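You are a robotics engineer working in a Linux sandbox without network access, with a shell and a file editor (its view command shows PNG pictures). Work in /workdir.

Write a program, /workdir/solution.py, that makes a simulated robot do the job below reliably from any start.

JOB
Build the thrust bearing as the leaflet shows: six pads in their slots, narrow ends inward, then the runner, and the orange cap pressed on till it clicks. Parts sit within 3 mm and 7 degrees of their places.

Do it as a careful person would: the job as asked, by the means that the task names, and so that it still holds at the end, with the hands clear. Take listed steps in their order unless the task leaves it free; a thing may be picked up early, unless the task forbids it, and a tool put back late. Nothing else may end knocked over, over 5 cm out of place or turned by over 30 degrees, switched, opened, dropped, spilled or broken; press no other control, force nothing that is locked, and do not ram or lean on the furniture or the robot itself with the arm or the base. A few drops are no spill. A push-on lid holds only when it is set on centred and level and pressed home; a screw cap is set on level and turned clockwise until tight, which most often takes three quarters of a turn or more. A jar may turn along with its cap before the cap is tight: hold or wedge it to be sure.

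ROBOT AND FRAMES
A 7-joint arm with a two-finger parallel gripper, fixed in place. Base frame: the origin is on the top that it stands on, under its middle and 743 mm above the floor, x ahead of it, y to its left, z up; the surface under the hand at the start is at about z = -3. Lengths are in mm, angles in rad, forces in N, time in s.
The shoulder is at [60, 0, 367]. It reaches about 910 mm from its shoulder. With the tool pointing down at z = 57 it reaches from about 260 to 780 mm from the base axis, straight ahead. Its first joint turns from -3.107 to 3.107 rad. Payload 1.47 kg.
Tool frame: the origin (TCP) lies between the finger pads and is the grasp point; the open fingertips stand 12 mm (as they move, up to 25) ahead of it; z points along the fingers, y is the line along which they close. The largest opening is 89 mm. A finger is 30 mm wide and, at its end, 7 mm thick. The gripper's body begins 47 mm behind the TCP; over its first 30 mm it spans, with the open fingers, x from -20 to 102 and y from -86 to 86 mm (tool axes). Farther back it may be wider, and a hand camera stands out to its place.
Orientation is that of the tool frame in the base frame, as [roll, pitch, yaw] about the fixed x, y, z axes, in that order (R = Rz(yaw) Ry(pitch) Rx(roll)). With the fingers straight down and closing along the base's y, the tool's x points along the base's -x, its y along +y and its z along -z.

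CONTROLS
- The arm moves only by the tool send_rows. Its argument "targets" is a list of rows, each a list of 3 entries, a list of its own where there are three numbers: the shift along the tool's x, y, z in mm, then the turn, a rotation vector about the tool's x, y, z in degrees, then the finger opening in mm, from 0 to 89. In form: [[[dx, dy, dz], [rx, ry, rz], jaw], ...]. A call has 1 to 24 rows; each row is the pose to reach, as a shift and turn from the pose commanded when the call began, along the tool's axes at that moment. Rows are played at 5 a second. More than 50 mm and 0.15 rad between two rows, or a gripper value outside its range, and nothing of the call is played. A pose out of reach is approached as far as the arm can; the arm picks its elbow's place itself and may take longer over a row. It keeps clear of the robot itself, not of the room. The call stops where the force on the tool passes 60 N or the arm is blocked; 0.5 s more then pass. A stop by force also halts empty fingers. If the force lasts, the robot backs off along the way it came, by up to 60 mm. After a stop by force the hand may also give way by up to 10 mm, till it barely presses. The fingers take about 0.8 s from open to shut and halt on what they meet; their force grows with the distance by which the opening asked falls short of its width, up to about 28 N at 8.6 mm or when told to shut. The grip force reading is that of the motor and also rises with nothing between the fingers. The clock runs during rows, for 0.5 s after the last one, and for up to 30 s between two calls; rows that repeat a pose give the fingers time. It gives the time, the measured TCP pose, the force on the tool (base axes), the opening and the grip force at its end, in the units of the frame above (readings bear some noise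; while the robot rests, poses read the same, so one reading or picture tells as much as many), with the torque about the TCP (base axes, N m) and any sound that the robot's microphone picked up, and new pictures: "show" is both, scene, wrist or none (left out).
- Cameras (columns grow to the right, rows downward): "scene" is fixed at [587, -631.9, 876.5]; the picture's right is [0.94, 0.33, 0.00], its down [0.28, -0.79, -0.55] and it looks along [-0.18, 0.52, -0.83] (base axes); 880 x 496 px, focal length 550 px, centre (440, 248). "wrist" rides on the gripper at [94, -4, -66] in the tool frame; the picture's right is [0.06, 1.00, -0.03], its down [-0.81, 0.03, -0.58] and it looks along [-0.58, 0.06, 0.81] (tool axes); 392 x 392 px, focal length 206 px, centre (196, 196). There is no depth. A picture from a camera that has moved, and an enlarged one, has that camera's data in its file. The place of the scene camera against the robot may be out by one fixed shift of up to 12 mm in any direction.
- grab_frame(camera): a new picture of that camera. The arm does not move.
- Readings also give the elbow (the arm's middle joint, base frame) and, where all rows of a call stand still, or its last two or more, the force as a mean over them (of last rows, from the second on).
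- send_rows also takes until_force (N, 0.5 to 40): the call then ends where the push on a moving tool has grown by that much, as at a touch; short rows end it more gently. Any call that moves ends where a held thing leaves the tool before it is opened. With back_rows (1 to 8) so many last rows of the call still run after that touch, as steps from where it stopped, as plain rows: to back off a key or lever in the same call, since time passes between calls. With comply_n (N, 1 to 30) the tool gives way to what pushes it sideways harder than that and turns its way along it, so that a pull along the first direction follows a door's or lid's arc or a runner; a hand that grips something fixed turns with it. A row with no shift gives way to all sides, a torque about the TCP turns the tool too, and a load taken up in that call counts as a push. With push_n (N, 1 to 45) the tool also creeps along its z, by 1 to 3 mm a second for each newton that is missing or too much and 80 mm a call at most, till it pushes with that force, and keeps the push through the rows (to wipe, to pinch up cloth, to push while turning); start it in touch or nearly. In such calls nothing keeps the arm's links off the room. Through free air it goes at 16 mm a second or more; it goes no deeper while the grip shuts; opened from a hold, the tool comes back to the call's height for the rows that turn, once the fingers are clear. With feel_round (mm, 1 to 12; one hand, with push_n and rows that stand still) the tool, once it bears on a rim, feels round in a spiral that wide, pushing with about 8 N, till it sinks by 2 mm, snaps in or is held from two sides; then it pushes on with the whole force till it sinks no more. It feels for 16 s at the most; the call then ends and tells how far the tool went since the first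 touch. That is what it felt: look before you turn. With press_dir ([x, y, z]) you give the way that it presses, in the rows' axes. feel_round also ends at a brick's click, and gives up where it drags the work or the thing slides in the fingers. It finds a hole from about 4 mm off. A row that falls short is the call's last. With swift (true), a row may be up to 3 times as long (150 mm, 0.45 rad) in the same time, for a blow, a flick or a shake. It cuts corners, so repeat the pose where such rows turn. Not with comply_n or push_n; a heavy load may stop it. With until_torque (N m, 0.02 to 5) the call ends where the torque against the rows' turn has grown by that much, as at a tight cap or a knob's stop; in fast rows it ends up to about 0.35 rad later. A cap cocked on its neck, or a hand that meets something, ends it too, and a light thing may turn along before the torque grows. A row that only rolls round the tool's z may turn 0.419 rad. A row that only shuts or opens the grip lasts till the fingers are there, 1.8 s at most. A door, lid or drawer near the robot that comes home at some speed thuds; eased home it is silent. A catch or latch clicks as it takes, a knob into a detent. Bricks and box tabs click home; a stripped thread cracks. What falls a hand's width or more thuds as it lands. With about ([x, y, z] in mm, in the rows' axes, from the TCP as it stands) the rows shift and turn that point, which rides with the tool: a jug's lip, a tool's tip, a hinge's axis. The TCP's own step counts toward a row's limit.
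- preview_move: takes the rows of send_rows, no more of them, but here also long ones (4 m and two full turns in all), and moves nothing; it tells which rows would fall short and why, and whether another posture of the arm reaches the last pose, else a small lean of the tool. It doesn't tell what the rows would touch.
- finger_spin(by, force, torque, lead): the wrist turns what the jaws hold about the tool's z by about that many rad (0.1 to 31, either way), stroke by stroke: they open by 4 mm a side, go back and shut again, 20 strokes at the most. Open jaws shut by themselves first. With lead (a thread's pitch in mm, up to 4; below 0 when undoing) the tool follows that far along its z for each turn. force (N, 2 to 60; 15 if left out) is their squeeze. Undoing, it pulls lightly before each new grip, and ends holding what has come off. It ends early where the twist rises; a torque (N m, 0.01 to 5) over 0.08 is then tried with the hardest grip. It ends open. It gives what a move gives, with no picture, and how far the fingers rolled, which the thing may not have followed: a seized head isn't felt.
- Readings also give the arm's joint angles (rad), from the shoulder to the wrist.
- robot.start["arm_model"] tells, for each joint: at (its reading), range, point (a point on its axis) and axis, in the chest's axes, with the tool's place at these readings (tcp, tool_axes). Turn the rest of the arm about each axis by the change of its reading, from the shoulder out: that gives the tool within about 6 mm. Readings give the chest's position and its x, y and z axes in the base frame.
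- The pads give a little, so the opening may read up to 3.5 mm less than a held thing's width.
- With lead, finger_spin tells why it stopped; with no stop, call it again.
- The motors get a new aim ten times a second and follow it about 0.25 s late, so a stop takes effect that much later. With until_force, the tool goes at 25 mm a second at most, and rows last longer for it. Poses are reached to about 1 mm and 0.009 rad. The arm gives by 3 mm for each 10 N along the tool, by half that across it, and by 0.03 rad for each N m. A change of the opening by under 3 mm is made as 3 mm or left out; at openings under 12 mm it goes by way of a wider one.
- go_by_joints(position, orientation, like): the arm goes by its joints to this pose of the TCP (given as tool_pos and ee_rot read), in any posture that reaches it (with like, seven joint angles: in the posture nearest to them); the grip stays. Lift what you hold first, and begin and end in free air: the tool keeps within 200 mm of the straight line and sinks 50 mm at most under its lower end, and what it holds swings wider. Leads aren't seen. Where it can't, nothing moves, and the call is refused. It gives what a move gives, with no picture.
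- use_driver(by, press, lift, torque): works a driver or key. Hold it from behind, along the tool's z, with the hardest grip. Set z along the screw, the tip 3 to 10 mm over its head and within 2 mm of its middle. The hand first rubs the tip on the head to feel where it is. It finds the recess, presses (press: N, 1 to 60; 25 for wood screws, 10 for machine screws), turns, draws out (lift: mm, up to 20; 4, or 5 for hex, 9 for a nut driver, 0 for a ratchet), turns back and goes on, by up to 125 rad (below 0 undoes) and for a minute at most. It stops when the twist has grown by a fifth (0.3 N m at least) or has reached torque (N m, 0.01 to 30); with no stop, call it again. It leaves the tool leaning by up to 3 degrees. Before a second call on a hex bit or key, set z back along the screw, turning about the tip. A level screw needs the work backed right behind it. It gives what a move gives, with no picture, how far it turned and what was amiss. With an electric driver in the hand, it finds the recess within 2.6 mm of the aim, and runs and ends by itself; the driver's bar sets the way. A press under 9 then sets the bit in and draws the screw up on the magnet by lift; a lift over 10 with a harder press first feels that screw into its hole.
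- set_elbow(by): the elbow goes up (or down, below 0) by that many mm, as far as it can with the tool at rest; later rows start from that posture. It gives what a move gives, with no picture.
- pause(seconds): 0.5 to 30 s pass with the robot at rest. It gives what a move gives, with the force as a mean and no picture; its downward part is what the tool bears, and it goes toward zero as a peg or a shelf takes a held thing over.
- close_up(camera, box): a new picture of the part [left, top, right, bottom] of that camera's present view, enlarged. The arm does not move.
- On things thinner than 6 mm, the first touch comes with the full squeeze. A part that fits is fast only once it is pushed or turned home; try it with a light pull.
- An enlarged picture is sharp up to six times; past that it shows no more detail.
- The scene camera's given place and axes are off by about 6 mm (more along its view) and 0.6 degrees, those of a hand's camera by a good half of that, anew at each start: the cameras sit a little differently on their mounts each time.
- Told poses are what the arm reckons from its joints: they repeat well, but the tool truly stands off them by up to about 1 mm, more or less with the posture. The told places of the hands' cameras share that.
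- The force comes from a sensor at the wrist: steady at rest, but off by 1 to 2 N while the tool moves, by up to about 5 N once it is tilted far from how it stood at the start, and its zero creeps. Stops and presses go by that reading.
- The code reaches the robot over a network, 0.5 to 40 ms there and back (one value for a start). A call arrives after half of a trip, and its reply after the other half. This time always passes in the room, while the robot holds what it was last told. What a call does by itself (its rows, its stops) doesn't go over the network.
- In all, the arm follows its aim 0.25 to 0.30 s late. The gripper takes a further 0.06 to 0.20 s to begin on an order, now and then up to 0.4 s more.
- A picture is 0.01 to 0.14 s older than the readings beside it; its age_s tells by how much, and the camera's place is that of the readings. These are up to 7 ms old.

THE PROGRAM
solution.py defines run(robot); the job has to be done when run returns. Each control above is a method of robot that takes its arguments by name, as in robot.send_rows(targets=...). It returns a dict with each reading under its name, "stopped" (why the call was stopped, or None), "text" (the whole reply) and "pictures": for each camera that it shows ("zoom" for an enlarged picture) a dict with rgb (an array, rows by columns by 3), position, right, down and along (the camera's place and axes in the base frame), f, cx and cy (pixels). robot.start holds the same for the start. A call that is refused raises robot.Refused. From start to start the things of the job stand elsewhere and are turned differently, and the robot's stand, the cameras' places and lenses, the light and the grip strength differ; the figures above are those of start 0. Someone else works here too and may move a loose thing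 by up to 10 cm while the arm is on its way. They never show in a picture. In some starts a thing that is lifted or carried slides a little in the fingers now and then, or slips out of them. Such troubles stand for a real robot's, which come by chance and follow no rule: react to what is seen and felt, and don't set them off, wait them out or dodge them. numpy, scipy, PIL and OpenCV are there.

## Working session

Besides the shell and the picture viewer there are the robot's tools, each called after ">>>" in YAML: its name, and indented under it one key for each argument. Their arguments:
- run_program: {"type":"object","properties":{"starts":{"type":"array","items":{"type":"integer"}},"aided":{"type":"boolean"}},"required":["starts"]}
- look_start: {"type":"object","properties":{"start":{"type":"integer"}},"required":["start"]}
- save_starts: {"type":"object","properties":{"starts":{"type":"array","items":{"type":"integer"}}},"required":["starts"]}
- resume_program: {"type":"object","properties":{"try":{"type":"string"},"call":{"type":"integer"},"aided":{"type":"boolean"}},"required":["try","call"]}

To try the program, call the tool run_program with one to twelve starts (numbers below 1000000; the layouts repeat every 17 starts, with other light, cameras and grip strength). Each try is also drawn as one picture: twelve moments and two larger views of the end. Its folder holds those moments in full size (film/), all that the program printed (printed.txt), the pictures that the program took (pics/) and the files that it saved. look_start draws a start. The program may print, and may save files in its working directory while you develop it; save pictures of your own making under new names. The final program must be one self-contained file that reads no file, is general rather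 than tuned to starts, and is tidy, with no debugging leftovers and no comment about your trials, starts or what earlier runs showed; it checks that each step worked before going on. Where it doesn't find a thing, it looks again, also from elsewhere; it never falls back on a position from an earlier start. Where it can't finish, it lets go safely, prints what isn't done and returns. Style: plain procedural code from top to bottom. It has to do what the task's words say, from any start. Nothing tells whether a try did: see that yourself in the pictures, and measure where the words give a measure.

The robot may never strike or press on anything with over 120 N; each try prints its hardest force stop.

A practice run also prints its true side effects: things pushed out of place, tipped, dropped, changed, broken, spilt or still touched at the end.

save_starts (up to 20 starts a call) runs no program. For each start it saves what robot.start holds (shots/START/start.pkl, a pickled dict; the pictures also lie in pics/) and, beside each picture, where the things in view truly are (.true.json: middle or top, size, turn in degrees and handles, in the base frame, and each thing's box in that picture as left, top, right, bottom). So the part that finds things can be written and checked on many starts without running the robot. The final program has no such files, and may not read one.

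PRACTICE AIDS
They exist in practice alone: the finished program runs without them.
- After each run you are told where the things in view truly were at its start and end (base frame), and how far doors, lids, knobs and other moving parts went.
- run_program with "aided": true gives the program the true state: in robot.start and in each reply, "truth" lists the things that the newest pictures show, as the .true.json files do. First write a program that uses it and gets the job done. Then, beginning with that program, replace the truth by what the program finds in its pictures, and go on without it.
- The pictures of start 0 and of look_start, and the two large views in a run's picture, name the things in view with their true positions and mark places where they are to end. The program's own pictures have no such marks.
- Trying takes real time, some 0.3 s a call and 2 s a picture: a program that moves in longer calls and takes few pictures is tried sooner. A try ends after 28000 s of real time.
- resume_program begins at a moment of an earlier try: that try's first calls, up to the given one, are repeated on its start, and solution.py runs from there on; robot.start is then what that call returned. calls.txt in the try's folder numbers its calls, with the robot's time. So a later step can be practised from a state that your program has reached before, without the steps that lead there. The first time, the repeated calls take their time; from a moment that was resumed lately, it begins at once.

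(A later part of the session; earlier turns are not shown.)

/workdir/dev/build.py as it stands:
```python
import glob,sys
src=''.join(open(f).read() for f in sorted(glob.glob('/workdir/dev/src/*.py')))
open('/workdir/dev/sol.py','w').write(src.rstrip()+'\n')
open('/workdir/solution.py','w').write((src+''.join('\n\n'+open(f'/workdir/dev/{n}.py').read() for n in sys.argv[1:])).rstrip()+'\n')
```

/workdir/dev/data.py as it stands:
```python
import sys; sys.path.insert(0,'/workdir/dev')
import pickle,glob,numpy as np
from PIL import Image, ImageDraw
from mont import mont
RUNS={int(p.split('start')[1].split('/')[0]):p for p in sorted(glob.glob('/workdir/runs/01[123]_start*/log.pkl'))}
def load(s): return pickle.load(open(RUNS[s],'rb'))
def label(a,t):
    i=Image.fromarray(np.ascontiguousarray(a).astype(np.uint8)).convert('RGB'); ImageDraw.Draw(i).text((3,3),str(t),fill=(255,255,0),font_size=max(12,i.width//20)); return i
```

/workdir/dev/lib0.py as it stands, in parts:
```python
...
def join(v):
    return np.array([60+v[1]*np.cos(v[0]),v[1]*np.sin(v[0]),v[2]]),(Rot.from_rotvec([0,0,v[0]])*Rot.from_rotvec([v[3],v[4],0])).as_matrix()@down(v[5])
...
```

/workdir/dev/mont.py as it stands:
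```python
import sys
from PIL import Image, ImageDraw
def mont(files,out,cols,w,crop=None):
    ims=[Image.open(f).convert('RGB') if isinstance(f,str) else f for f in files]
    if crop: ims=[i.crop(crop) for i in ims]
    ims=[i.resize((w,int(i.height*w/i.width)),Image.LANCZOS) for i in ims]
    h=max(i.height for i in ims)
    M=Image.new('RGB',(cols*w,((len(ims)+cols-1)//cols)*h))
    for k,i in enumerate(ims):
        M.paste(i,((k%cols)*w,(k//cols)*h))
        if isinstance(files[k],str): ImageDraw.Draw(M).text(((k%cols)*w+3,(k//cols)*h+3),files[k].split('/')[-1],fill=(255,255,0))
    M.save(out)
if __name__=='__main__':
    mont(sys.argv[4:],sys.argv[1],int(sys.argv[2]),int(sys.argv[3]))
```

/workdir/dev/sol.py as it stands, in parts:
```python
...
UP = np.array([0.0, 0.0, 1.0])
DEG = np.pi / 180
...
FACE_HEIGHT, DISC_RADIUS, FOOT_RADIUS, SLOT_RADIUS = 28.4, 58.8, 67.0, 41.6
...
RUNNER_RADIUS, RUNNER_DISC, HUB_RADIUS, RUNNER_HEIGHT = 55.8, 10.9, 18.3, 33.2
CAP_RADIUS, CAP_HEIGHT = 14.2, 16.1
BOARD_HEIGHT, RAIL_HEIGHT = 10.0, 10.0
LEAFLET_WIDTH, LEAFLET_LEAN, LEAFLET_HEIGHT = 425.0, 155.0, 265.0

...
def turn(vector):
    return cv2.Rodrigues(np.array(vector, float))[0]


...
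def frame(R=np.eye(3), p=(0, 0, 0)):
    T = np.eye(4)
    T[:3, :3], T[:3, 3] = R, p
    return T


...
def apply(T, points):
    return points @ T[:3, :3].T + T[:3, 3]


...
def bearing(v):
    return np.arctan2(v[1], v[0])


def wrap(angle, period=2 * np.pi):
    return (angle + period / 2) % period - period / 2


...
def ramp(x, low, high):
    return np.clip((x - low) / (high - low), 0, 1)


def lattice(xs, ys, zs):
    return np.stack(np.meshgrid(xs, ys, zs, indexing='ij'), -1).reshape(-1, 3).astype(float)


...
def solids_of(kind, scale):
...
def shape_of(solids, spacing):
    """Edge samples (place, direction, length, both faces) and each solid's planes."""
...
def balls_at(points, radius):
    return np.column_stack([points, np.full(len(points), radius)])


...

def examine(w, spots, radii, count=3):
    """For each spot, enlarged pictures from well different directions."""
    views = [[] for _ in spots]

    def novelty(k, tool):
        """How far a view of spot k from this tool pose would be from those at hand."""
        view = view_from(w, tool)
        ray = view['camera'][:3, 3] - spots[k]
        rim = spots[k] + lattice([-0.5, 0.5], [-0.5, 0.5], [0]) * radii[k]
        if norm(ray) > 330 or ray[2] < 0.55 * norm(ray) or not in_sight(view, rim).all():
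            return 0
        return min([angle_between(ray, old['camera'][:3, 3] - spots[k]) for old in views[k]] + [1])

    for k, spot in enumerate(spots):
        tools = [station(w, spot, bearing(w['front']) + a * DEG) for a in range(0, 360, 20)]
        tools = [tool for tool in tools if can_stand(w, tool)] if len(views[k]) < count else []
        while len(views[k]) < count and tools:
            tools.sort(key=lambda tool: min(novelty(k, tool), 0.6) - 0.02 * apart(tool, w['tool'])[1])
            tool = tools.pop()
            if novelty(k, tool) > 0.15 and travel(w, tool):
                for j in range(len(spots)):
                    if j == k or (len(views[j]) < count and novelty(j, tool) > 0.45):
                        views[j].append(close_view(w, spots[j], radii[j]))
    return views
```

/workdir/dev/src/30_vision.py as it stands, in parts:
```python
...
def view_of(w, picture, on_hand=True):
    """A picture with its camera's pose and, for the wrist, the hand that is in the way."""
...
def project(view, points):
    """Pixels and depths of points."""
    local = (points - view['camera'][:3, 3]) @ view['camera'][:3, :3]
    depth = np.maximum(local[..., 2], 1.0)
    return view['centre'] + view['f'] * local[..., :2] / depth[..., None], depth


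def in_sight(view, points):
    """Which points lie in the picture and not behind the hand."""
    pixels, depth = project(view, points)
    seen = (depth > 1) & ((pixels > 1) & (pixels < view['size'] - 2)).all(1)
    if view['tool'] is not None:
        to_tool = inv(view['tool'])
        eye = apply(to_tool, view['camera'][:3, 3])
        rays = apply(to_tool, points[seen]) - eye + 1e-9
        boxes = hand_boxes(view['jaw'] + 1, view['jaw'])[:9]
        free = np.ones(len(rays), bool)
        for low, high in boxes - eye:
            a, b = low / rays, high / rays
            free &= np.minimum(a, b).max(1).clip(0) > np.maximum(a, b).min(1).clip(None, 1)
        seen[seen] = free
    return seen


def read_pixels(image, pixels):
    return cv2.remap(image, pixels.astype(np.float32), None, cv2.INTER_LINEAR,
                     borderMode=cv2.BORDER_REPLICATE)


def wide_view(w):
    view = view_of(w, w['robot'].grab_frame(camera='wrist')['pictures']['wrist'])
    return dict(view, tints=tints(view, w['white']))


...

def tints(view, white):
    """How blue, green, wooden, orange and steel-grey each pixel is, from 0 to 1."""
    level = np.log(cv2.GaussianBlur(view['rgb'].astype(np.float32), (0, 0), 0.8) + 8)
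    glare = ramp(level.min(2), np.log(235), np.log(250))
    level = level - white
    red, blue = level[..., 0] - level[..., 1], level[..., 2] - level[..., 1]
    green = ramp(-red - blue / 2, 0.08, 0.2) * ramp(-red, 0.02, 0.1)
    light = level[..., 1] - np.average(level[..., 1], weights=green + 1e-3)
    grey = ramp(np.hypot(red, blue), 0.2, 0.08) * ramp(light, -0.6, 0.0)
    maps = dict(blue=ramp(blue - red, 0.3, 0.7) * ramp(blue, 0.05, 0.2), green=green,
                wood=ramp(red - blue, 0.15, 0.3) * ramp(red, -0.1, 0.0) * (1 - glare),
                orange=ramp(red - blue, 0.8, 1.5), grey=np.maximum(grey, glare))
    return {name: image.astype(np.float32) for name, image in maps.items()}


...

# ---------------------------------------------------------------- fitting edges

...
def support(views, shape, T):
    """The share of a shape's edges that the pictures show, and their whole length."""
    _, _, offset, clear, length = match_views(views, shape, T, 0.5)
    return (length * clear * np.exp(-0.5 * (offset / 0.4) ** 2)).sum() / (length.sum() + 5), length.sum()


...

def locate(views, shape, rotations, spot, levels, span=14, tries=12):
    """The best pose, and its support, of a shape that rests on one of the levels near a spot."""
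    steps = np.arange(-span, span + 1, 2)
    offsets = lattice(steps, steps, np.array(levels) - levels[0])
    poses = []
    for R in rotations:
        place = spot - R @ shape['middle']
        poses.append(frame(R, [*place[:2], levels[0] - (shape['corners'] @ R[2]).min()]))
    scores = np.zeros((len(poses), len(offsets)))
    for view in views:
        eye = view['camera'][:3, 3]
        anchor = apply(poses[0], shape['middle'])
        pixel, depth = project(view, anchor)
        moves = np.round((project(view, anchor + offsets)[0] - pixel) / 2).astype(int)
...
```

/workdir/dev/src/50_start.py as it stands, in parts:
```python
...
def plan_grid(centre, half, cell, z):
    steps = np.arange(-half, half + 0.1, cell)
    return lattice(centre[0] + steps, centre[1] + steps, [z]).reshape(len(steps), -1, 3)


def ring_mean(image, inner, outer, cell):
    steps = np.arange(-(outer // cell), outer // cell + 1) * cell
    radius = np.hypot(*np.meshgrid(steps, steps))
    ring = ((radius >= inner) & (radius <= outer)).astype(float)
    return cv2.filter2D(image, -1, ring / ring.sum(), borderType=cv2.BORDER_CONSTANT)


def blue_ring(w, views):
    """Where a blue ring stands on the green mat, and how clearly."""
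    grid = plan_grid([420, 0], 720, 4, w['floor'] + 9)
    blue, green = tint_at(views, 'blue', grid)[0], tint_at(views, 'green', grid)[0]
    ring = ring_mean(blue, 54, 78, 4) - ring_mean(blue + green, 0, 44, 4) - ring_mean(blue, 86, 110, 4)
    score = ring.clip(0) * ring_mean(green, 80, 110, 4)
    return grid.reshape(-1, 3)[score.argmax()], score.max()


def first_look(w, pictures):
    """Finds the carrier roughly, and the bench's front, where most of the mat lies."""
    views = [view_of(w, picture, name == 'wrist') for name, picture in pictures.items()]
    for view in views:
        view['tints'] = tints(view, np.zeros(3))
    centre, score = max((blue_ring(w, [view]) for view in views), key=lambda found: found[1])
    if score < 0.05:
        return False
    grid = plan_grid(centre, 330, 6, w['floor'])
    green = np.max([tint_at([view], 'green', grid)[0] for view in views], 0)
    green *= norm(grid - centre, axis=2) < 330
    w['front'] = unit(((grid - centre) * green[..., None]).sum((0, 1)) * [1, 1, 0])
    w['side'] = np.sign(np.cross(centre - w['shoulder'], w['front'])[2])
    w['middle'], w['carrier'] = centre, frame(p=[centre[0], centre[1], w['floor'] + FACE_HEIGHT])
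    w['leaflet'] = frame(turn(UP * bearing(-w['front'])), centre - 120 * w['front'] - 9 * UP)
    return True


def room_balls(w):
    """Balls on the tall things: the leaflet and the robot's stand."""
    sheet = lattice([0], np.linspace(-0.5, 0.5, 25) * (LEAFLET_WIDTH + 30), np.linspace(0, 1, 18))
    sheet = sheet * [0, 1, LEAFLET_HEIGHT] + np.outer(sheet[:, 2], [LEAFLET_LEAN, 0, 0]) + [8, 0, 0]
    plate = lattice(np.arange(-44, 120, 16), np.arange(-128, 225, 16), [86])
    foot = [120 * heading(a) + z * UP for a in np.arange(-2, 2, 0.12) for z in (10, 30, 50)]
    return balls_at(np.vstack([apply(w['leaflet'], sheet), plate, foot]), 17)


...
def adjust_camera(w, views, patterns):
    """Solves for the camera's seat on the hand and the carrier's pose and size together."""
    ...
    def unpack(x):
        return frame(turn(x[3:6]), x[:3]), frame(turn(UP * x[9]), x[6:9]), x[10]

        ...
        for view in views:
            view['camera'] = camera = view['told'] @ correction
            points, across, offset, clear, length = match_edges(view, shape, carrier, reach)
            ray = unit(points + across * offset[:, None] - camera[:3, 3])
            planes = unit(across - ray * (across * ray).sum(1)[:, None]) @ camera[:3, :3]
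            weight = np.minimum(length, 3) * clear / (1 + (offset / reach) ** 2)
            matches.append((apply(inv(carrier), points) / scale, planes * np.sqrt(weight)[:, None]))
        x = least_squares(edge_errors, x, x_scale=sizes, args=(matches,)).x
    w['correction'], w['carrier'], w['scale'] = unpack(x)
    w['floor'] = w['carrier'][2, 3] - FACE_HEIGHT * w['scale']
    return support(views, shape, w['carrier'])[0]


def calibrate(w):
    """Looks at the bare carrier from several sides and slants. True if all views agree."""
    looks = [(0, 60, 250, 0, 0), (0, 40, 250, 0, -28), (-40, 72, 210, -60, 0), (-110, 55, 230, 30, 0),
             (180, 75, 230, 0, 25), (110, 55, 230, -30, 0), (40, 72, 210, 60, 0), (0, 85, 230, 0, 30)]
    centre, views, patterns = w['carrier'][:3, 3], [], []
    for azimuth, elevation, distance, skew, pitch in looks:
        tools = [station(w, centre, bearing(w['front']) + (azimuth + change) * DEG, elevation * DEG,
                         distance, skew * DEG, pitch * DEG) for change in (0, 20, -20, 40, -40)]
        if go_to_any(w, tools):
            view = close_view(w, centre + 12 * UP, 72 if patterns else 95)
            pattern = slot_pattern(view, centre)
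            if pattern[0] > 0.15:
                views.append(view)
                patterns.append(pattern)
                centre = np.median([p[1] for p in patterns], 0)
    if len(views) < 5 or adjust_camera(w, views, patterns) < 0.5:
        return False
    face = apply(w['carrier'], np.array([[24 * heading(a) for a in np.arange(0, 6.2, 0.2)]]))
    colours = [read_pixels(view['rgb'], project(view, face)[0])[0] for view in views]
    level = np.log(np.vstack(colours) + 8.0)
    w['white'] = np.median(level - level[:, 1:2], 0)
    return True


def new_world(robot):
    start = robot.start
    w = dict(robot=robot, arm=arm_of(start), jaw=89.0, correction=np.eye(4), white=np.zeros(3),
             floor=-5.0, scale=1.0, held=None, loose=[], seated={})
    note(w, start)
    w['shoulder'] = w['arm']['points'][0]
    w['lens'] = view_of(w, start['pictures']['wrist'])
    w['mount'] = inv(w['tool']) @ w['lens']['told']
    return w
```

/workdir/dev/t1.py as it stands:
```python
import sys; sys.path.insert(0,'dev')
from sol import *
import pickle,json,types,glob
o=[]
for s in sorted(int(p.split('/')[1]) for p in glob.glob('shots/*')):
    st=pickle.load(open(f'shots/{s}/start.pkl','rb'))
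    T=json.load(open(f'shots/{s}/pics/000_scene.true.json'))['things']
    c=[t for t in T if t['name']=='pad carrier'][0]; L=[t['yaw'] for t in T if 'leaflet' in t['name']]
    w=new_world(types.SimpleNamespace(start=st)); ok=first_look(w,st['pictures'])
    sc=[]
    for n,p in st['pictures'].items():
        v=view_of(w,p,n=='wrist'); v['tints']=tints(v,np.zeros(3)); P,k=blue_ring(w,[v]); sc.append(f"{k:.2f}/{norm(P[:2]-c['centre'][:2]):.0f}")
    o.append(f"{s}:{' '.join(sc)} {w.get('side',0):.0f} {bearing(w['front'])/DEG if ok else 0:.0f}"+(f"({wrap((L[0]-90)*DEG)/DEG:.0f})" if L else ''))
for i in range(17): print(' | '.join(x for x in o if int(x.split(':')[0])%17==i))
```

```bash
cd /workdir/dev; python3 - <<'EOF'
p='src/30_vision.py'; s=open(p).read()
a=s.index('def tints('); b=s.index('# ---------------------------------------------------------------- fitting edges')
s=s[:a]+'''def tinted(view):
    """Adds maps from 0 to 1 of how open to view, blue, green and so on each pixel is.

    The colour cast is taken from the hand in the picture, or else from pale things.
    """
    pixels = lattice(np.arange(0, view['size'][0], 2), np.arange(0, view['size'][1], 2), [view['f']])
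    seen = in_sight(view, apply(view['camera'], 3 * (pixels - [*view['centre'], 0])))
    seen = seen.reshape(-1, (view['size'][1] + 1) // 2).T.astype(np.float32)
    seen = cv2.resize(seen, [int(v) for v in view['size']])
    rgb = cv2.GaussianBlur(view['rgb'].astype(np.float32), (0, 0), 0.8)
    level = np.log(rgb + 8)
    chroma = level[..., ::2] - level[..., 1:2]
    plain = seen == 0 if view['tool'] is not None else (norm(chroma, axis=2) < 0.2) & (rgb.min(2) > 110)
    cast = np.median(np.vstack([chroma[plain & (rgb.max(2) < 250)], [0, 0]]), 0)
    red, blue = np.moveaxis(chroma - cast - [-0.01, 0.03], 2, 0)
    glare = ramp(rgb.min(2), 227, 242)
    green = ramp(-red, 0.08, 0.15) * ramp(blue, 0.15, 0.05)
    light = level[..., 1] - np.average(level[..., 1], weights=green + 1e-3)
    grey = np.maximum(ramp(np.hypot(red, 0.7 * blue), 0.16, 0.08), glare)
    maps = dict(open=seen, green=green, blue=ramp(blue - red, 0.25, 0.6) * ramp(blue, 0.03, 0.15),
                wood=ramp(red - blue, 0.15, 0.3) * ramp(red, -0.08, 0.0) * (1 - glare),
                orange=ramp(red - blue, 0.8, 1.5), grey=grey * ramp(light, -1.0, -0.4),
                paper=grey * ramp(light, -0.4, 0.2),
                groove=ndimage.black_tophat(level[..., 0], 7).clip(0, 0.5) * 2)
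    return dict(view, tints={name: image.astype(np.float32) for name, image in maps.items()})


def tint_at(views, name, grid):
    """A tint's mean at a grid of points, over the views that see them."""
    total, count = np.zeros(grid.shape[:2]), np.zeros(grid.shape[:2])
    for view in views:
        pixels, depth = project(view, grid)
        seen = (read_pixels(view['tints']['open'], pixels) > 0.99) & (depth > 1)
        total += seen * read_pixels(view['tints'][name], pixels)
        count += seen
    return total / np.maximum(count, 1)


'''+s[b:]
s=s.replace("""    view = view_of(w, w['robot'].grab_frame(camera='wrist')['pictures']['wrist'])
    return dict(view, tints=tints(view, w['white']))
""","""    return tinted(view_of(w, w['robot'].grab_frame(camera='wrist')['pictures']['wrist']))
""")
open(p,'w').write(s)
p='src/50_start.py'; s=open(p).read()
s=s.replace("""    views = [view_of(w, picture, name == 'wrist') for name, picture in pictures.items()]
    for view in views:
        view['tints'] = tints(view, np.zeros(3))
""","""    views = [tinted(view_of(w, picture, name == 'wrist')) for name, picture in pictures.items()]
""").replace("grid)[0], tint_at(views, 'green', grid)[0]","grid), tint_at(views, 'green', grid)").replace("'green', grid)[0] for","'green', grid) for")
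a=s.index("    if len(views) < 5 or adjust_camera"); b=s.index('def new_world')
s=s[:a]+"    return len(views) >= 5 and adjust_camera(w, views, patterns)\n\n\n"+s[b:]
s=s.replace("""    w['correction'], w['carrier'], w['scale'] = unpack(x)
    w['floor'] = w['carrier'][2, 3] - FACE_HEIGHT * w['scale']
    return support(views, shape, w['carrier'])[0]
""","""    if min(support([view], shape, unpack(x)[1])[0] for view in views) < 0.4:
        return False
    w['correction'], w['carrier'], w['scale'] = unpack(x)
    w['floor'] = w['carrier'][2, 3] - FACE_HEIGHT * w['scale']
    return True
""").replace(" white=np.zeros(3),\n             floor","\n             floor")
open(p,'w').write(s)
EOF
python3 build.py; cd ..; sed -i "s/v=view_of(w,p,n=='wrist'); v\['tints'\]=tints(v,np.zeros(3));/v=tinted(view_of(w,p,n=='wrist'));/" dev/t1.py; python3 dev/t1.py; python3 - <<'EOF'
import sys; sys.path.insert(0,'dev')
from data import *
from sol import *
acc=[];ims=[]
for s in sorted(RUNS):
    L=load(s); w=L['w']; T={t['name']:t for t in L['truth']}
    print(s,round(blue_ring(dict(floor=-5),[tinted(L['first'])])[1],2),round(w['scale'],2),*[np.round(np.array(T[k]['size'])/(w['scale'] if 'board' in k else 1)) if k in T else None for k in ('pad board','runner board','thrust bearing leaflet','valve strainer')])
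    if s in (11,16): continue
    b=T['pad board']; B=frame(turn(UP*b['yaw']*DEG),[*b['centre'][:2],w['floor']])
    g=apply(B,plan_grid([0,0],120,0.5,20)*w['scale'])
    vs=[tinted(v) for v in L['over']]
    for v in vs: v['tints'].update({c:v['rgb'][...,i].astype(np.float32) for i,c in enumerate('rgb')})
    acc.append(np.dstack([tint_at(vs,c,g) for c in 'rgb']))
mont([label(np.median(acc,0),'med')]+[label(a,'') for a in acc[:5]],'/tmp/a.png',3,481)
EOF
```

```text
0:0.34/20 0.41/2 -1 -144 | 17:0.40/17 0.38/5 -1 -138(-139) | 34:0.35/11 0.23/2 -1 -145(-139) | 51:0.41/2 0.35/7 -1 -143
1:0.28/35 0.15/19 -1 -141(-148) | 18:0.28/36 0.14/20 -1 -154(-148) | 35:0.24/7 0.20/13 -1 -153(-148) | 52:0.28/35 0.26/7 -1 -144
2:0.28/12 0.27/5 -1 -101(-91) | 19:0.33/16 0.37/3 -1 -100(-91) | 36:0.24/14 0.35/6 -1 -92(-91) | 53:0.31/16 0.31/10 -1 -85
3:0.33/28 0.30/7 -1 -131 | 20:0.30/15 0.32/2 -1 -121 | 37:0.33/16 0.33/4 -1 -124 | 54:0.35/16 0.28/7 -1 -129(-122)
4:0.24/9 0.01/557 1 60 | 21:0.25/11 0.00/291 1 69(81) | 38:0.26/24 0.24/5 1 71(81) | 55:0.21/14 0.20/17 -1 -105
5:0.22/10 0.25/10 1 80 | 22:0.25/27 0.29/8 1 86 | 39:0.24/17 0.31/14 1 81 | 56:0.24/17 0.02/10 1 83(94)
6:0.28/14 0.36/5 1 66 | 23:0.30/9 0.31/7 1 71(80) | 40:0.31/22 0.35/7 1 67(80)
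7:0.28/23 0.23/10 -1 -120 | 24:0.26/15 0.22/7 -1 -126(-126) | 41:0.26/3 0.23/7 -1 -124(-126)
8:0.33/22 0.25/12 -1 -155(-141) | 25:0.27/12 0.26/8 -1 -151(-141) | 42:0.35/24 0.31/8 -1 -151(-141)
9:0.29/21 0.16/6 1 76 | 26:0.32/24 0.17/9 1 77 | 43:0.32/29 0.30/8 1 76(85)
10:0.30/6 0.17/13 -1 -118(-103) | 27:0.30/13 0.13/4 -1 -123(-103) | 44:0.27/13 0.28/12 -1 -129(-103)
11:0.27/12 0.28/10 -1 -111 | 28:0.30/34 0.18/5 -1 -124(-129) | 45:0.31/21 0.21/7 -1 -125(-129)
12:0.30/2 0.33/5 -1 -87 | 29:0.36/22 0.31/6 -1 -80(-86) | 46:0.36/18 0.19/2 -1 -84
13:0.29/24 0.00/363 1 37 | 30:0.33/43 0.00/202 1 40 | 47:0.27/9 0.04/9 1 39(49)
14:0.37/24 0.31/3 1 87(96) | 31:0.33/19 0.26/10 1 87(96) | 48:0.29/9 0.33/3 1 92(96)
15:0.27/13 0.32/5 1 95(87) | 32:0.28/24 0.24/11 1 85(87) | 49:0.24/15 0.22/9 1 87(87)
16:0.27/24 0.19/10 -1 -97 | 33:0.25/31 0.00/326 -1 -99 | 50:0.25/12 0.21/9 -1 -96
0 0.27 1.05 [173. 203.  20.] [174. 195.   9.] [420. 193. 265.] [72. 72. 78.]
1 0.14 0.93 [172. 203.  20.] [177. 205.  12.] [420. 193. 265.] [71. 71. 77.]
2 0.2 1.0 [172. 203.  20.] [169. 206.  10.] [420. 193. 265.] [72. 72. 78.]
3 0.22 1.06 [172. 202.  20.] [152. 196.   9.] [420. 193. 265.] [70. 70. 76.]
4 0.21 0.92 [173. 202.  21.] [176. 235.  12.] [420. 193. 265.] [74. 74. 80.]
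5 0.14 0.93 [173. 203.  20.] [187. 212.  11.] [420. 193. 265.] [68. 68. 74.]
6 0.23 0.95 [173. 204.  20.] [174. 208.  11.] [420. 193. 265.] [71. 71. 77.]
7 0.19 0.94 [173. 203.  20.] [184. 219.  12.] [420. 193. 265.] [73. 73. 79.]
9 0.26 0.92 [172. 203.  21.] [189. 230.  12.] [420. 193. 265.] [75. 75. 81.]
10 0.23 1.0 [173. 203.  20.] [179. 212.  10.] [420. 193. 265.] [75. 75. 81.]
11 0.21 0.74 [220. 259.  26.] [218. 267.  14.] [420. 193. 265.] [68. 68. 74.]
12 0.22 0.97 [172. 202.  21.] [165. 192.  10.] [420. 193. 265.] [70. 70. 76.]
13 0.2 0.95 [172. 203.  20.] [189. 201.  11.] [420. 193. 265.] [68. 68. 74.]
14 0.21 0.96 [173. 203.  20.] [185. 203.   9.] [420. 193. 265.] [78. 78. 84.]
15 0.19 0.98 [172. 202.  20.] [174. 206.  11.] [420. 193. 265.] [69. 69. 74.]
16 0.16 1.0 [167. 197.  20.] [179. 206.  11.] [420. 193. 265.] [77. 77. 83.]
23 0.19 0.95 [173. 204.  20.] [174. 208.  11.] [420. 193. 265.] [71. 71. 77.]
25 0.23 1.0 [172. 203.  20.] [184. 199.  11.] [420. 193. 265.] [76. 76. 82.]
47 0.22 0.94 [173. 203.  20.] [190. 201.  11.] [420. 193. 265.] [68. 68. 74.]
54 0.25 1.06 [172. 203.  20.] [152. 197.   9.] [420. 193. 265.] [70. 70. 76.]
55 0.17 0.92 [173. 202.  21.] [176. 235.  12.] [420. 193. 265.] [74. 74. 80.]
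```

View /tmp/a.png

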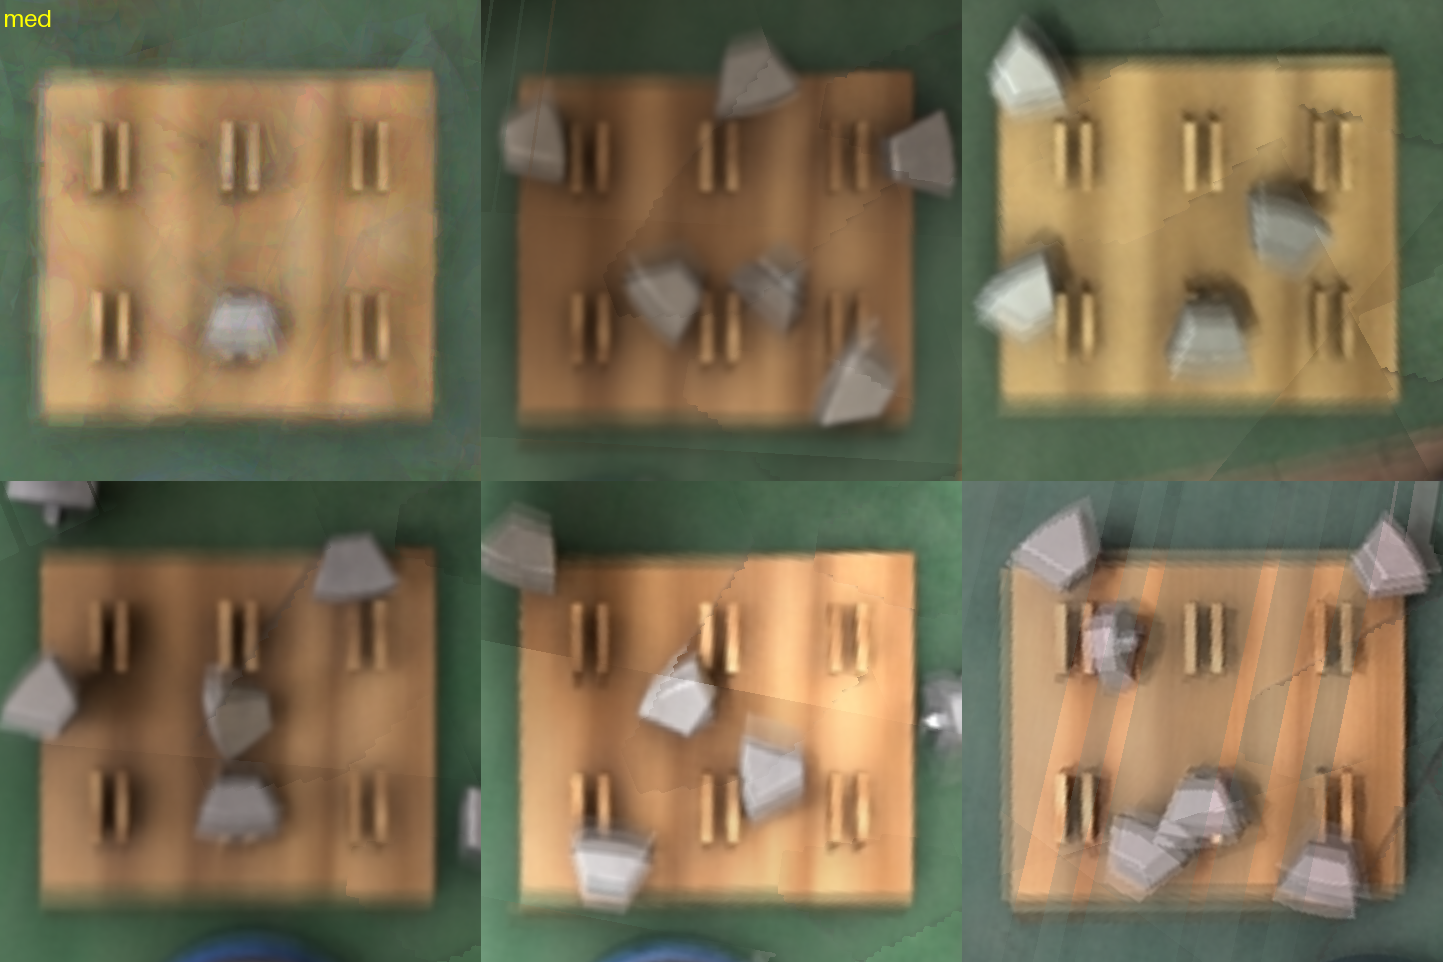

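```bash
cd /workdir/dev; python3 - <<'EOF'
p='src/30_vision.py'; s=open(p).read()
s=s.replace("(pixels < view['size'] - 2)).all(1)","(pixels < view['size'] - 2.5)).all(1)")
s=s.replace('''def locate(views, shape, rotations, spot, levels, span=14, tries=12):
    """The best pose, and its support, of a shape that rests on one of the levels near a spot."""
''','''def locate(views, shape, rotations, spot, levels, taken=(), span=14, tries=12):
    """The best pose, and its support, of a shape that rests on one of the levels near a spot.

    The places in taken, where other things lie, are passed over.
    """
''').replace('''    poses = []
    for R in rotations:''','''    for place in taken:
        offsets = offsets[norm((spot + offsets - place)[:, :2], axis=1) > 14]
    if len(offsets) == 0 or not views:
        return np.eye(4), 0.0
    poses = []
    for R in rotations:''')
open(p,'w').write(s)
p='src/10_head.py'; s=open(p).read()
s=s.replace("BOARD_HEIGHT, RAIL_HEIGHT = 10.0, 10.0\n","BOARD_HALF, BOARD_HEIGHT, RAIL_HALF, RAIL_TOP = (86.0, 101.5), 10.5, (18.0, 10.0), 20.3\nRAILS = list(itertools.product((-42.3, 42.3), (-64.6, 0.0, 64.6)))\n").replace("425.0, 155.0","420.0, 155.0")
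open(p,'w').write(s)
p='src/60_survey.py'; s=open(p).read()
b=s.index('def examine(')
s=s[:b]+'''def within(points, half, centre=(0, 0)):
    return (np.abs(points[..., :2] - centre) < half).all(-1).astype(float)


def best_overlay(grid, layers, reach, yaws):
    """The pose at which patterns, given as functions of their own x and y, match plan images best."""
    steps, best = plan_grid([0, 0], reach, grid[1, 0, 0] - grid[0, 0, 0], 0), (-np.inf, None)
    for yaw in yaws:
        R = turn(UP * yaw)
        score = sum(cv2.filter2D(image, -1, pattern(steps @ R), borderType=cv2.BORDER_CONSTANT)
                    for image, pattern in layers)
        if score.max() > best[0]:
            best = (score.max(), frame(R, grid.reshape(-1, 3)[score.argmax()]))
    return best[1]


def sheet_pattern(points):
    half = LEAFLET_WIDTH / 2
    return 2 * within(points, (half, 12), (12, 0)) - within(points, (half + 30, 24)[::-1][::-1]) * 0 if False else (
        2 * within(points, (12, half), (12, 0)) - within(points, (24, half + 30)))


def board_pattern(points):
    return 2 * within(points, BOARD_HALF) - within(points, np.add(BOARD_HALF, 12))


def groove_pattern(points):
    return sum(within(points, (RAIL_HALF[0], 3.5), rail) for rail in RAILS)


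def beyond_mat(w, points):
    return (np.abs(apply(inv(w['mat']), points)[..., :2]) - w['mat half']).max(-1)


def on_leaflet(w, points):
    return within(apply(inv(w['leaflet']), points), (304, LEAFLET_WIDTH / 2 + 15), (300, 0)) > 0


def map_bench(w, views):
    """Finds the mat, the leaflet, the boards with their rails, and what stands round the mat."""
    scale, grid = w['scale'], plan_grid(w['middle'], 520, 2, w['floor'])
    green = ndimage.binary_opening(tint_at(views, 'green', grid) > 0.6, iterations=2)
    labels = ndimage.label(green)[0]
    mat = labels == np.bincount(labels[green], minlength=2).argmax()
    centre, size, angle = cv2.minAreaRect(grid[mat][:, :2].astype(np.float32))
    w['mat'], w['mat half'] = frame(turn(UP * angle * DEG), [*centre, w['floor']]), np.array(size) / 2
    outside = beyond_mat(w, grid)

    paper = tint_at(views, 'paper', grid) * (norm(grid[..., :2], axis=2) > 200)
    yaws = bearing(-w['front']) + np.arange(-36, 37, 1.5) * DEG
    w['leaflet'] = best_overlay(grid, [(paper * ((grid - w['middle']) @ w['front'] < -30), sheet_pattern)], 250, yaws)
    w['front'] = -w['leaflet'][:3, 0]

    wood = tint_at(views, 'wood', grid + BOARD_HEIGHT * UP) * (outside < -3)
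    grooves = tint_at(views, 'groove', grid + 18 * scale * UP) * ndimage.minimum_filter(wood, 5)
    layers = [(wood, lambda p: board_pattern(p / scale)), (30 * grooves, lambda p: groove_pattern(p / scale))]
    w['board'] = best_overlay(grid, layers, 160, np.arange(0, 180, 1.5) * DEG)
    block = lattice(np.linspace(-1, 1, 11) * RAIL_HALF[0], np.linspace(-1, 1, 7) * RAIL_HALF[1], [15, RAIL_TOP])
    rails = np.vstack([block + [*rail, 0] for rail in RAILS]) * scale
    boards = ndimage.binary_opening(wood > 0.5, iterations=2)
    boards |= within(apply(inv(w['board']), grid) / scale, BOARD_HALF) > 0
    tops = grid[::2, ::2][boards[::2, ::2]] + BOARD_HEIGHT * UP
    w['boards'] = balls_at(np.vstack([tops, apply(w['board'], rails)]), 0)

    strange = (tint_at(views, 'wood', grid) < 0.25) & (outside > 10) & (outside < 200)
    strange = ndimage.binary_opening(strange & ~on_leaflet(w, grid), iterations=5)
    cells = grid[::7, ::7][strange[::7, ::7]]
    w['clutter'] = np.vstack([cells + z * UP for z in (15, 45, 75)])
    w['room'] = room_balls(w)


def likely_spots(w, views, kind, count):
    """Places whose colour tells of such a part, apart from the things already known."""
    grid = plan_grid(w['middle'], 520, 2, w['floor'] + 23 * w['scale'])
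    image = tint_at(views, 'orange' if kind == 'cap' else 'grey', grid)
    image *= np.interp(beyond_mat(w, grid), [10, 30, 150], [1, 0.6, 0]) * ~on_leaflet(w, grid)
    image *= norm(grid[..., :2], axis=2) > 130
    known = [(w['carrier'][:3, 3], FOOT_RADIUS)]
    known += [(middle_of(w, part), RUNNER_RADIUS + 5 if part['kind'] == 'runner' else 19) for part in w['loose']]
    for place, radius in known:
        image *= norm((grid - place)[..., :2], axis=2) > radius * w['scale']
    radius = dict(pad=13, cap=11, runner=50)[kind]
    score = ring_mean(image, 0, radius, 2) - 0.7 * ring_mean(image, radius + 16, radius + 30, 2)
    spots = []
    while len(spots) < count and score.max() > 0.1:
        spots.append(grid.reshape(-1, 3)[score.argmax()])
        w.setdefault('scores', []).append(score.max())
        score *= norm(grid - spots[-1], axis=2) > 1.8 * radius
    return spots


def middle_of(w, part):
    return apply(part['pose'], w['shapes'][part['kind']]['middle'])


'''.replace("""    return 2 * within(points, (half, 12), (12, 0)) - within(points, (half + 30, 24)[::-1][::-1]) * 0 if False else (
        2 * within(points, (12, half), (12, 0)) - within(points, (24, half + 30)))
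""","    return 2 * within(points, (12, half), (12, 0)) - within(points, (24, half + 30))\n")+s[b:]
open(p,'w').write(s)
p='src/50_start.py'; s=open(p).read()
s=s.replace("    return balls_at(np.vstack([apply(w['leaflet'], sheet), plate, foot]), 17)","    return np.vstack([balls_at(np.vstack([apply(w['leaflet'], sheet), plate, foot]), 17),\n                      balls_at(w['clutter'], 8)])").replace("seated={})","seated={}, clutter=np.zeros((0, 3)))").replace("the leaflet and the robot's stand.","the leaflet, the robot's stand and what lies round the mat.")
open(p,'w').write(s)
EOF
python3 build.py; cd ..; cat > dev/t3.py <<'EOF'
from data import *
from sol import *
import time
from multiprocessing import Pool
KIND={'thrust pad':'pad','carbon runner':'runner','orange keeper cap':'cap'}
def job(s):
    cv2.setNumThreads(1)
    L=load(s); w=L['w']; w['middle']=w['carrier'][:3,3]; T={t['name']:t for t in L['truth']}
    w['shapes']={k:shape_of(solids_of(k,w['scale']),3) for k in KIND.values()}
    vs=[tinted(v) for v in L['over']]; t0=time.process_time(); map_bench(w,vs); dt=time.process_time()-t0
    b=T['pad board']; l=T['thrust bearing leaflet']
    msg=f"{s} t{dt:.0f} mat{(2*w['mat half']).round()} board {norm(w['board'][:2,3]-b['centre'][:2]):.0f} {wrap(bearing(w['board'][:3,0])-b['yaw']*DEG,np.pi)/DEG:.0f} leaf {apply(inv(w['leaflet']),np.array(l['centre']))[:2].round()} {wrap(bearing(w['leaflet'][:3,0])-(l['yaw']+90)*DEG)/DEG:.0f}"
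    allsp=[]
    for kind,n in (('runner',2),('cap',2),('pad',9)):
        w['scores']=[]; sp=likely_spots(w,vs,kind,n); P=np.array([t['centre'] for t in L['parts'] if KIND[t['name']]==kind])
        msg+=' | '+' '.join(f"{k*100:.0f}/{norm(P[:,:2]-p[:2],axis=1).min():.0f}" for p,k in zip(sp,w['scores']))
        if kind!='pad': w['loose'].append(dict(kind=kind,pose=frame(p=P[0])))
        allsp+=sp
    for v in vs: v['tints'].update({c:v['rgb'][...,i].astype(np.float32) for i,c in enumerate('rgb')})
    g=plan_grid(w['middle'],520,2,w['floor']); im=label(np.dstack([tint_at(vs,c,g) for c in 'rgb']),s); d=ImageDraw.Draw(im)
    px=lambda p:((p[1]-g[0,0,1])/2,(p[0]-g[0,0,0])/2)
    for p in w['room']: d.point(px(p),fill=(255,0,0))
    for p in w['boards'][-924:]: d.point(px(p),fill=(0,255,255))
    for p in allsp: u,v=px(p); d.ellipse([u-2,v-2,u+2,v+2],fill=(255,0,255))
    d.polygon([px(apply(w['mat'],np.array([a*w['mat half'][0],b*w['mat half'][1],0]))) for a,b in((1,1),(1,-1),(-1,-1),(-1,1))],outline=(255,255,0))
    return msg,im
if __name__=='__main__':
    S=[int(a) for a in sys.argv[1:]] or [s for s in sorted(RUNS) if s not in (11,16)]
    R=Pool(2).map(job,S)
    for m,_ in R: print(m)
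    mont([i for _,i in R[:12]],'/tmp/a.png',4,420)
EOF
export OMP_NUM_THREADS=1 OPENBLAS_NUM_THREADS=1; python3 dev/t3.py
```

```text
0 t3 mat[516. 695.] board 2 -0 leaf [ 97. -44.] -0 | 99/4 54/616 | 13/20 | 100/3 99/2 99/5 98/5 97/1 78/1 78/236 77/216 72/222
1 t3 mat[515. 697.] board 2 1 leaf [96.  2.] -1 | 97/3 24/141 | 76/3 21/22 | 99/2 99/0 99/1 98/3 92/1 90/4 77/369 64/346 53/323
2 t3 mat[517. 695.] board 2 0 leaf [259. 238.] -10 | 31/29 21/550 | 39/695 26/692 | 100/5 100/1 99/5 92/2 86/3 45/5 39/137 30/72 27/116
3 t3 mat[520. 699.] board 3 1 leaf [96.  8.] 0 | 98/3 45/694 | 26/558 17/555 | 99/5 99/7 99/3 98/2 96/10 78/282 73/232 61/346 61/9
4 t3 mat[519. 699.] board 1 -1 leaf [95.  3.] -0 | 98/1 29/331 | 26/11 15/182 | 99/2 97/3 96/3 88/1 85/4 83/562 76/4 62/584 57/542
5 t3 mat[697. 520.] board 2 -0 leaf [ 99. -10.] 0 | 96/4 17/317 | 51/4 | 100/5 100/3 99/4 95/2 95/6 93/4 30/79 27/60 25/21
6 t3 mat[518. 698.] board 2 0 leaf [96.  1.] -0 | 98/2 34/428 | 73/151 63/145 | 100/3 99/4 98/7 91/2 88/2 88/5 84/579 56/560 53/599
7 t3 mat[518. 698.] board 1 -0 leaf [96.  6.] -0 | 98/3 45/319 | 17/19 | 100/2 98/3 97/6 90/2 89/3 87/4 83/604 79/580 75/566
9 t3 mat[518. 697.] board 2 0 leaf [97. -0.] 0 | 97/2 25/362 | 41/6 11/14 | 99/1 99/2 98/1 93/5 89/4 84/3 34/311 32/25 29/234
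10 t3 mat[519. 698.] board 2 0 leaf [96. -3.] -0 | 98/2 25/405 | 19/11 12/344 | 99/2 99/6 99/5 96/0 95/2 95/2 41/184 41/148 41/104
12 t3 mat[697. 517.] board 1 0 leaf [311.  -7.] -1 | 79/9 53/189 | 27/10 11/15 | 100/4 99/4 68/12 66/12 63/497 50/303 48/246 48/480 45/490
13 t3 mat[519. 699.] board 2 -1 leaf [310.  88.] 8 | 27/387 13/354 | 17/10 16/134 | 99/3 99/2 95/3 94/3 93/14 73/8 71/10 34/541 30/646
14 t3 mat[697. 517.] board 2 -0 leaf [ 95. -50.] -0 | 99/2 24/376 | 37/5 10/16 | 100/1 100/2 99/2 98/2 96/4 94/3 42/272 41/186 40/354
15 t3 mat[700. 520.] board 0 -1 leaf [95. -2.] 0 | 97/5 31/368 | 95/1 21/19 | 100/1 93/1 92/1 90/1 90/4 83/4 32/147 32/138 29/138
23 t3 mat[515. 695.] board 1 0 leaf [96. -2.] 0 | 97/0 26/585 | 14/7 | 98/4 98/4 97/3 95/5 92/0 91/2 67/534 48/447 43/439
25 t3 mat[517. 697.] board 3 0 leaf [96. -1.] -0 | 96/3 61/229 | 100/2 26/18 | 100/4 99/3 97/4 96/2 95/2 85/3 79/409 73/398 68/356
47 t3 mat[519. 698.] board 3 -1 leaf [95. -5.] -1 | 97/5 30/620 | 15/11 | 99/3 98/2 98/2 96/5 93/14 77/9 76/10 48/290 47/280
54 t3 mat[518. 698.] board 0 1 leaf [97.  5.] -1 | 98/4 34/697 | 48/6 19/14 | 100/4 99/2 98/5 98/3 91/5 89/9 55/293 47/135 45/213
55 t3 mat[518. 700.] board 1 -1 leaf [95.  1.] -0 | 81/3 34/93 | 12/10 | 99/1 96/1 94/4 94/6 89/4 84/2 81/395 74/404 70/371
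```

View /tmp/a.png

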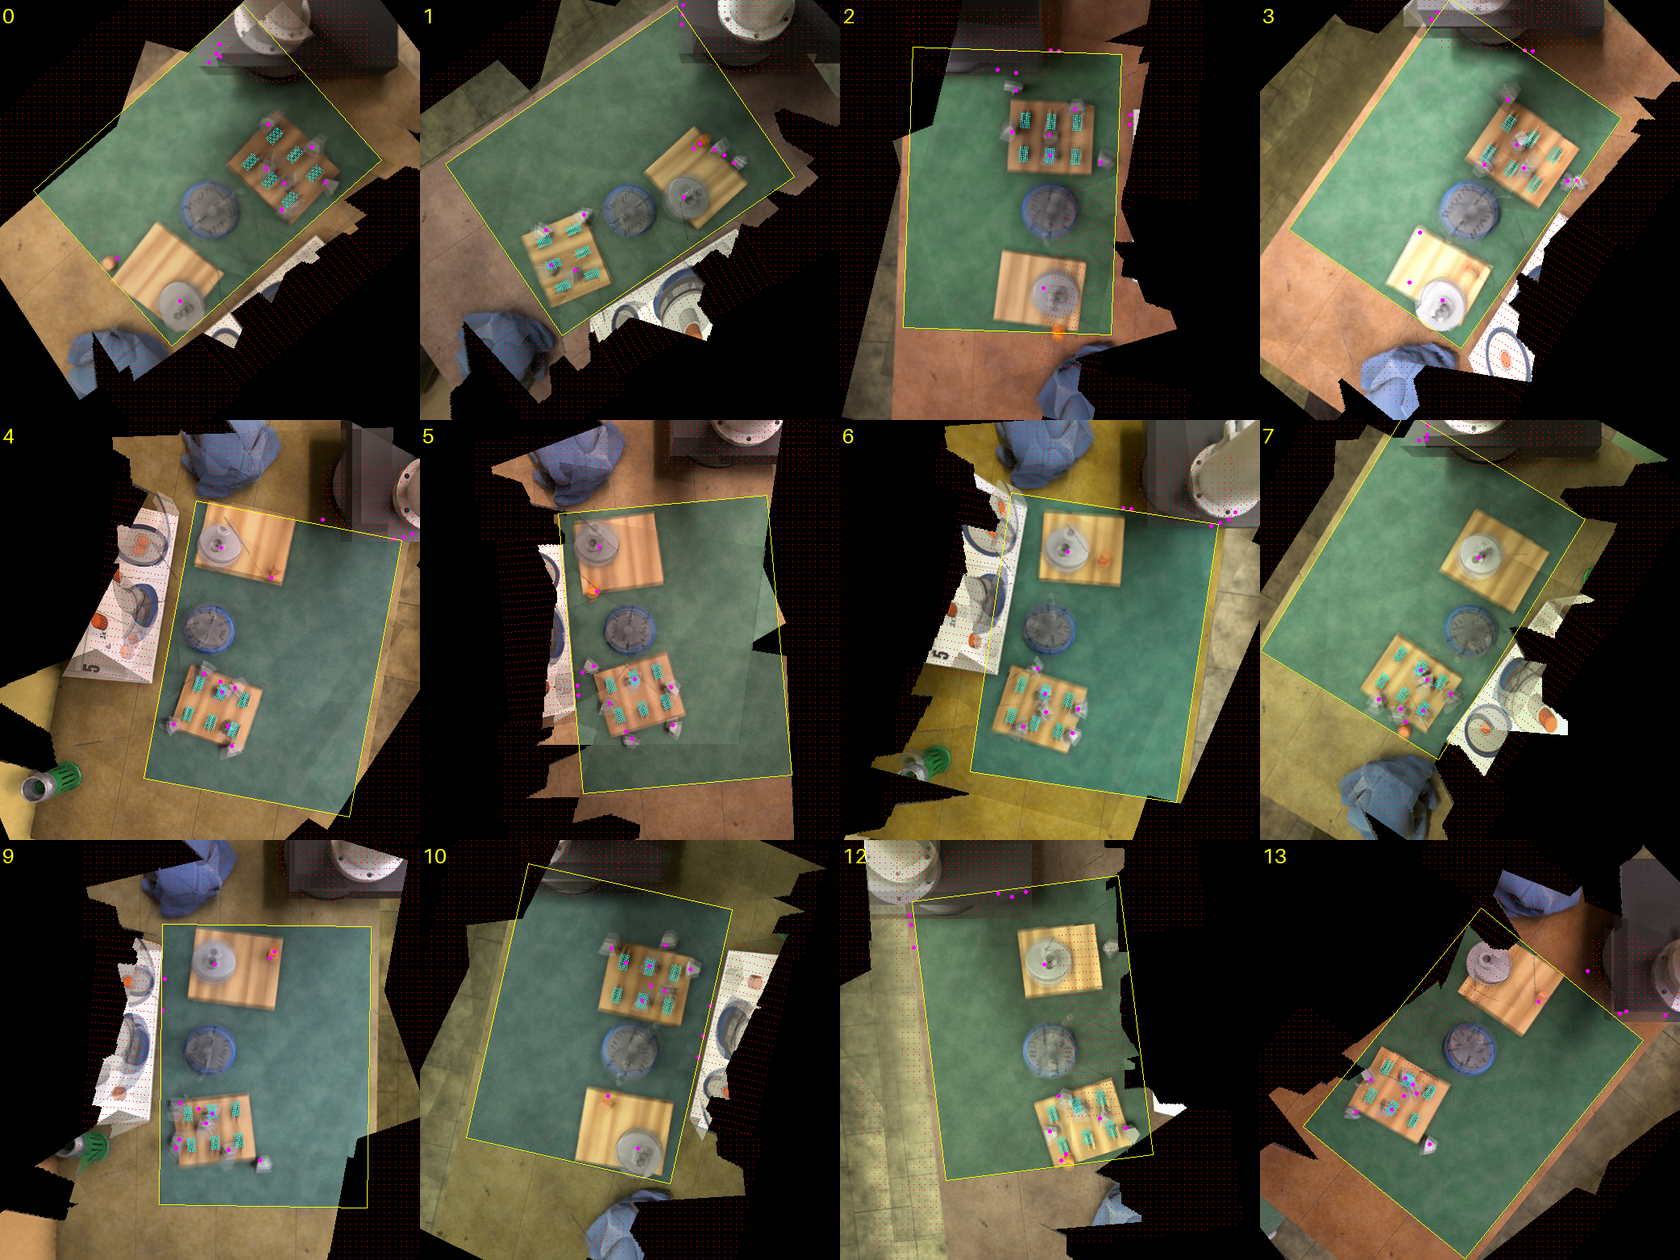

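```bash
cd /workdir; python3 - <<'EOF'
import sys; sys.path.insert(0,'dev')
from data import *
from sol import *
np.set_printoptions(suppress=True,formatter={'float':lambda x:f'{x:4.2f}'})
ims=[]
for s in sorted(RUNS):
    if s in (11,16): continue
    L=load(s); w=L['w']; c=[t for t in L['parts'] if 'cap' in t['name']][0]; P=np.array(c['centre'])+[0,0,8]; o=[]
    for v in [L['first']]+L['over']:
        if not in_sight(v,P[None])[0]: continue
        rgb=cv2.GaussianBlur(v['rgb'].astype(np.float32),(0,0),0.8); lv=np.log(rgb+8); ch=lv[...,::2]-lv[...,1:2]
        g=plan_grid(P,40,1,P[2]); px=project(v,g)[0]; C=read_pixels(ch,px); r=norm(g-P,axis=2)
        o.append(np.r_[np.median(C[r<9],0),np.percentile(C[(r>26)&(r<40)][:,0],80),np.percentile(C[(r>26)&(r<40)][:,1],20)])
        if len(o)<=4: ims.append(label(read_pixels(v['rgb'],px),s))
    o=np.array(o); print(s,'cap',o[:,:2].mean(0),'bg',o[:,2:].mean(0),'dred',o[:,0]-o[:,2])
mont(ims,'/tmp/a.png',12,100)
EOF
```

```text
0 cap [0.24 -0.31] bg [0.23 -0.37] dred [0.04 -0.00 -0.01]
1 cap [0.53 -0.86] bg [0.19 -0.43] dred [0.30 0.36 0.34 0.38]
2 cap [0.52 -0.98] bg [0.37 -0.31] dred [-0.02 0.16 0.31]
3 cap [0.07 -0.25] bg [0.20 -0.32] dred [-0.14 -0.14 -0.15 -0.11 -0.06]
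4 cap [0.38 -0.36] bg [0.34 -0.40] dred [0.01 0.08 -0.01 -0.01 0.10]
5 cap [0.55 -0.70] bg [0.35 -0.34] dred [0.24 0.17 0.19 0.21]
6 cap [0.43 -0.53] bg [0.24 -0.54] dred [0.18 0.25 0.10 0.19 0.24]
7 cap [0.35 -0.52] bg [0.11 -0.49] dred [0.20 0.25 0.27 0.27]
9 cap [0.59 -0.55] bg [0.27 -0.31] dred [0.38 0.38 0.24 0.26]
10 cap [0.33 -0.50] bg [0.23 -0.48] dred [0.20 0.05 0.04 0.05 0.18]
12 cap [0.18 -0.52] bg [0.17 -0.43] dred [0.02 0.03 -0.01]
13 cap [0.42 -0.29] bg [0.33 -0.39] dred [0.08 0.15 0.03 0.12]
14 cap [0.46 -0.62] bg [0.21 -0.41] dred [0.25 0.25 0.16 0.34]
15 cap [0.55 -0.97] bg [0.25 -0.44] dred [0.26 0.34]
23 cap [0.57 -0.35] bg [0.29 -0.27] dred [0.28 0.25 0.24 0.32]
25 cap [0.77 -1.32] bg [0.36 -0.39] dred [0.42 0.39 0.40]
47 cap [0.30 -0.39] bg [0.29 -0.45] dred [0.03 0.05 -0.06 0.02]
54 cap [0.52 -0.76] bg [0.36 -0.50] dred [0.11 0.13 0.27]
55 cap [0.00 -0.12] bg [0.09 -0.32] dred [-0.14 -0.14 -0.08 -0.02 -0.08]
```

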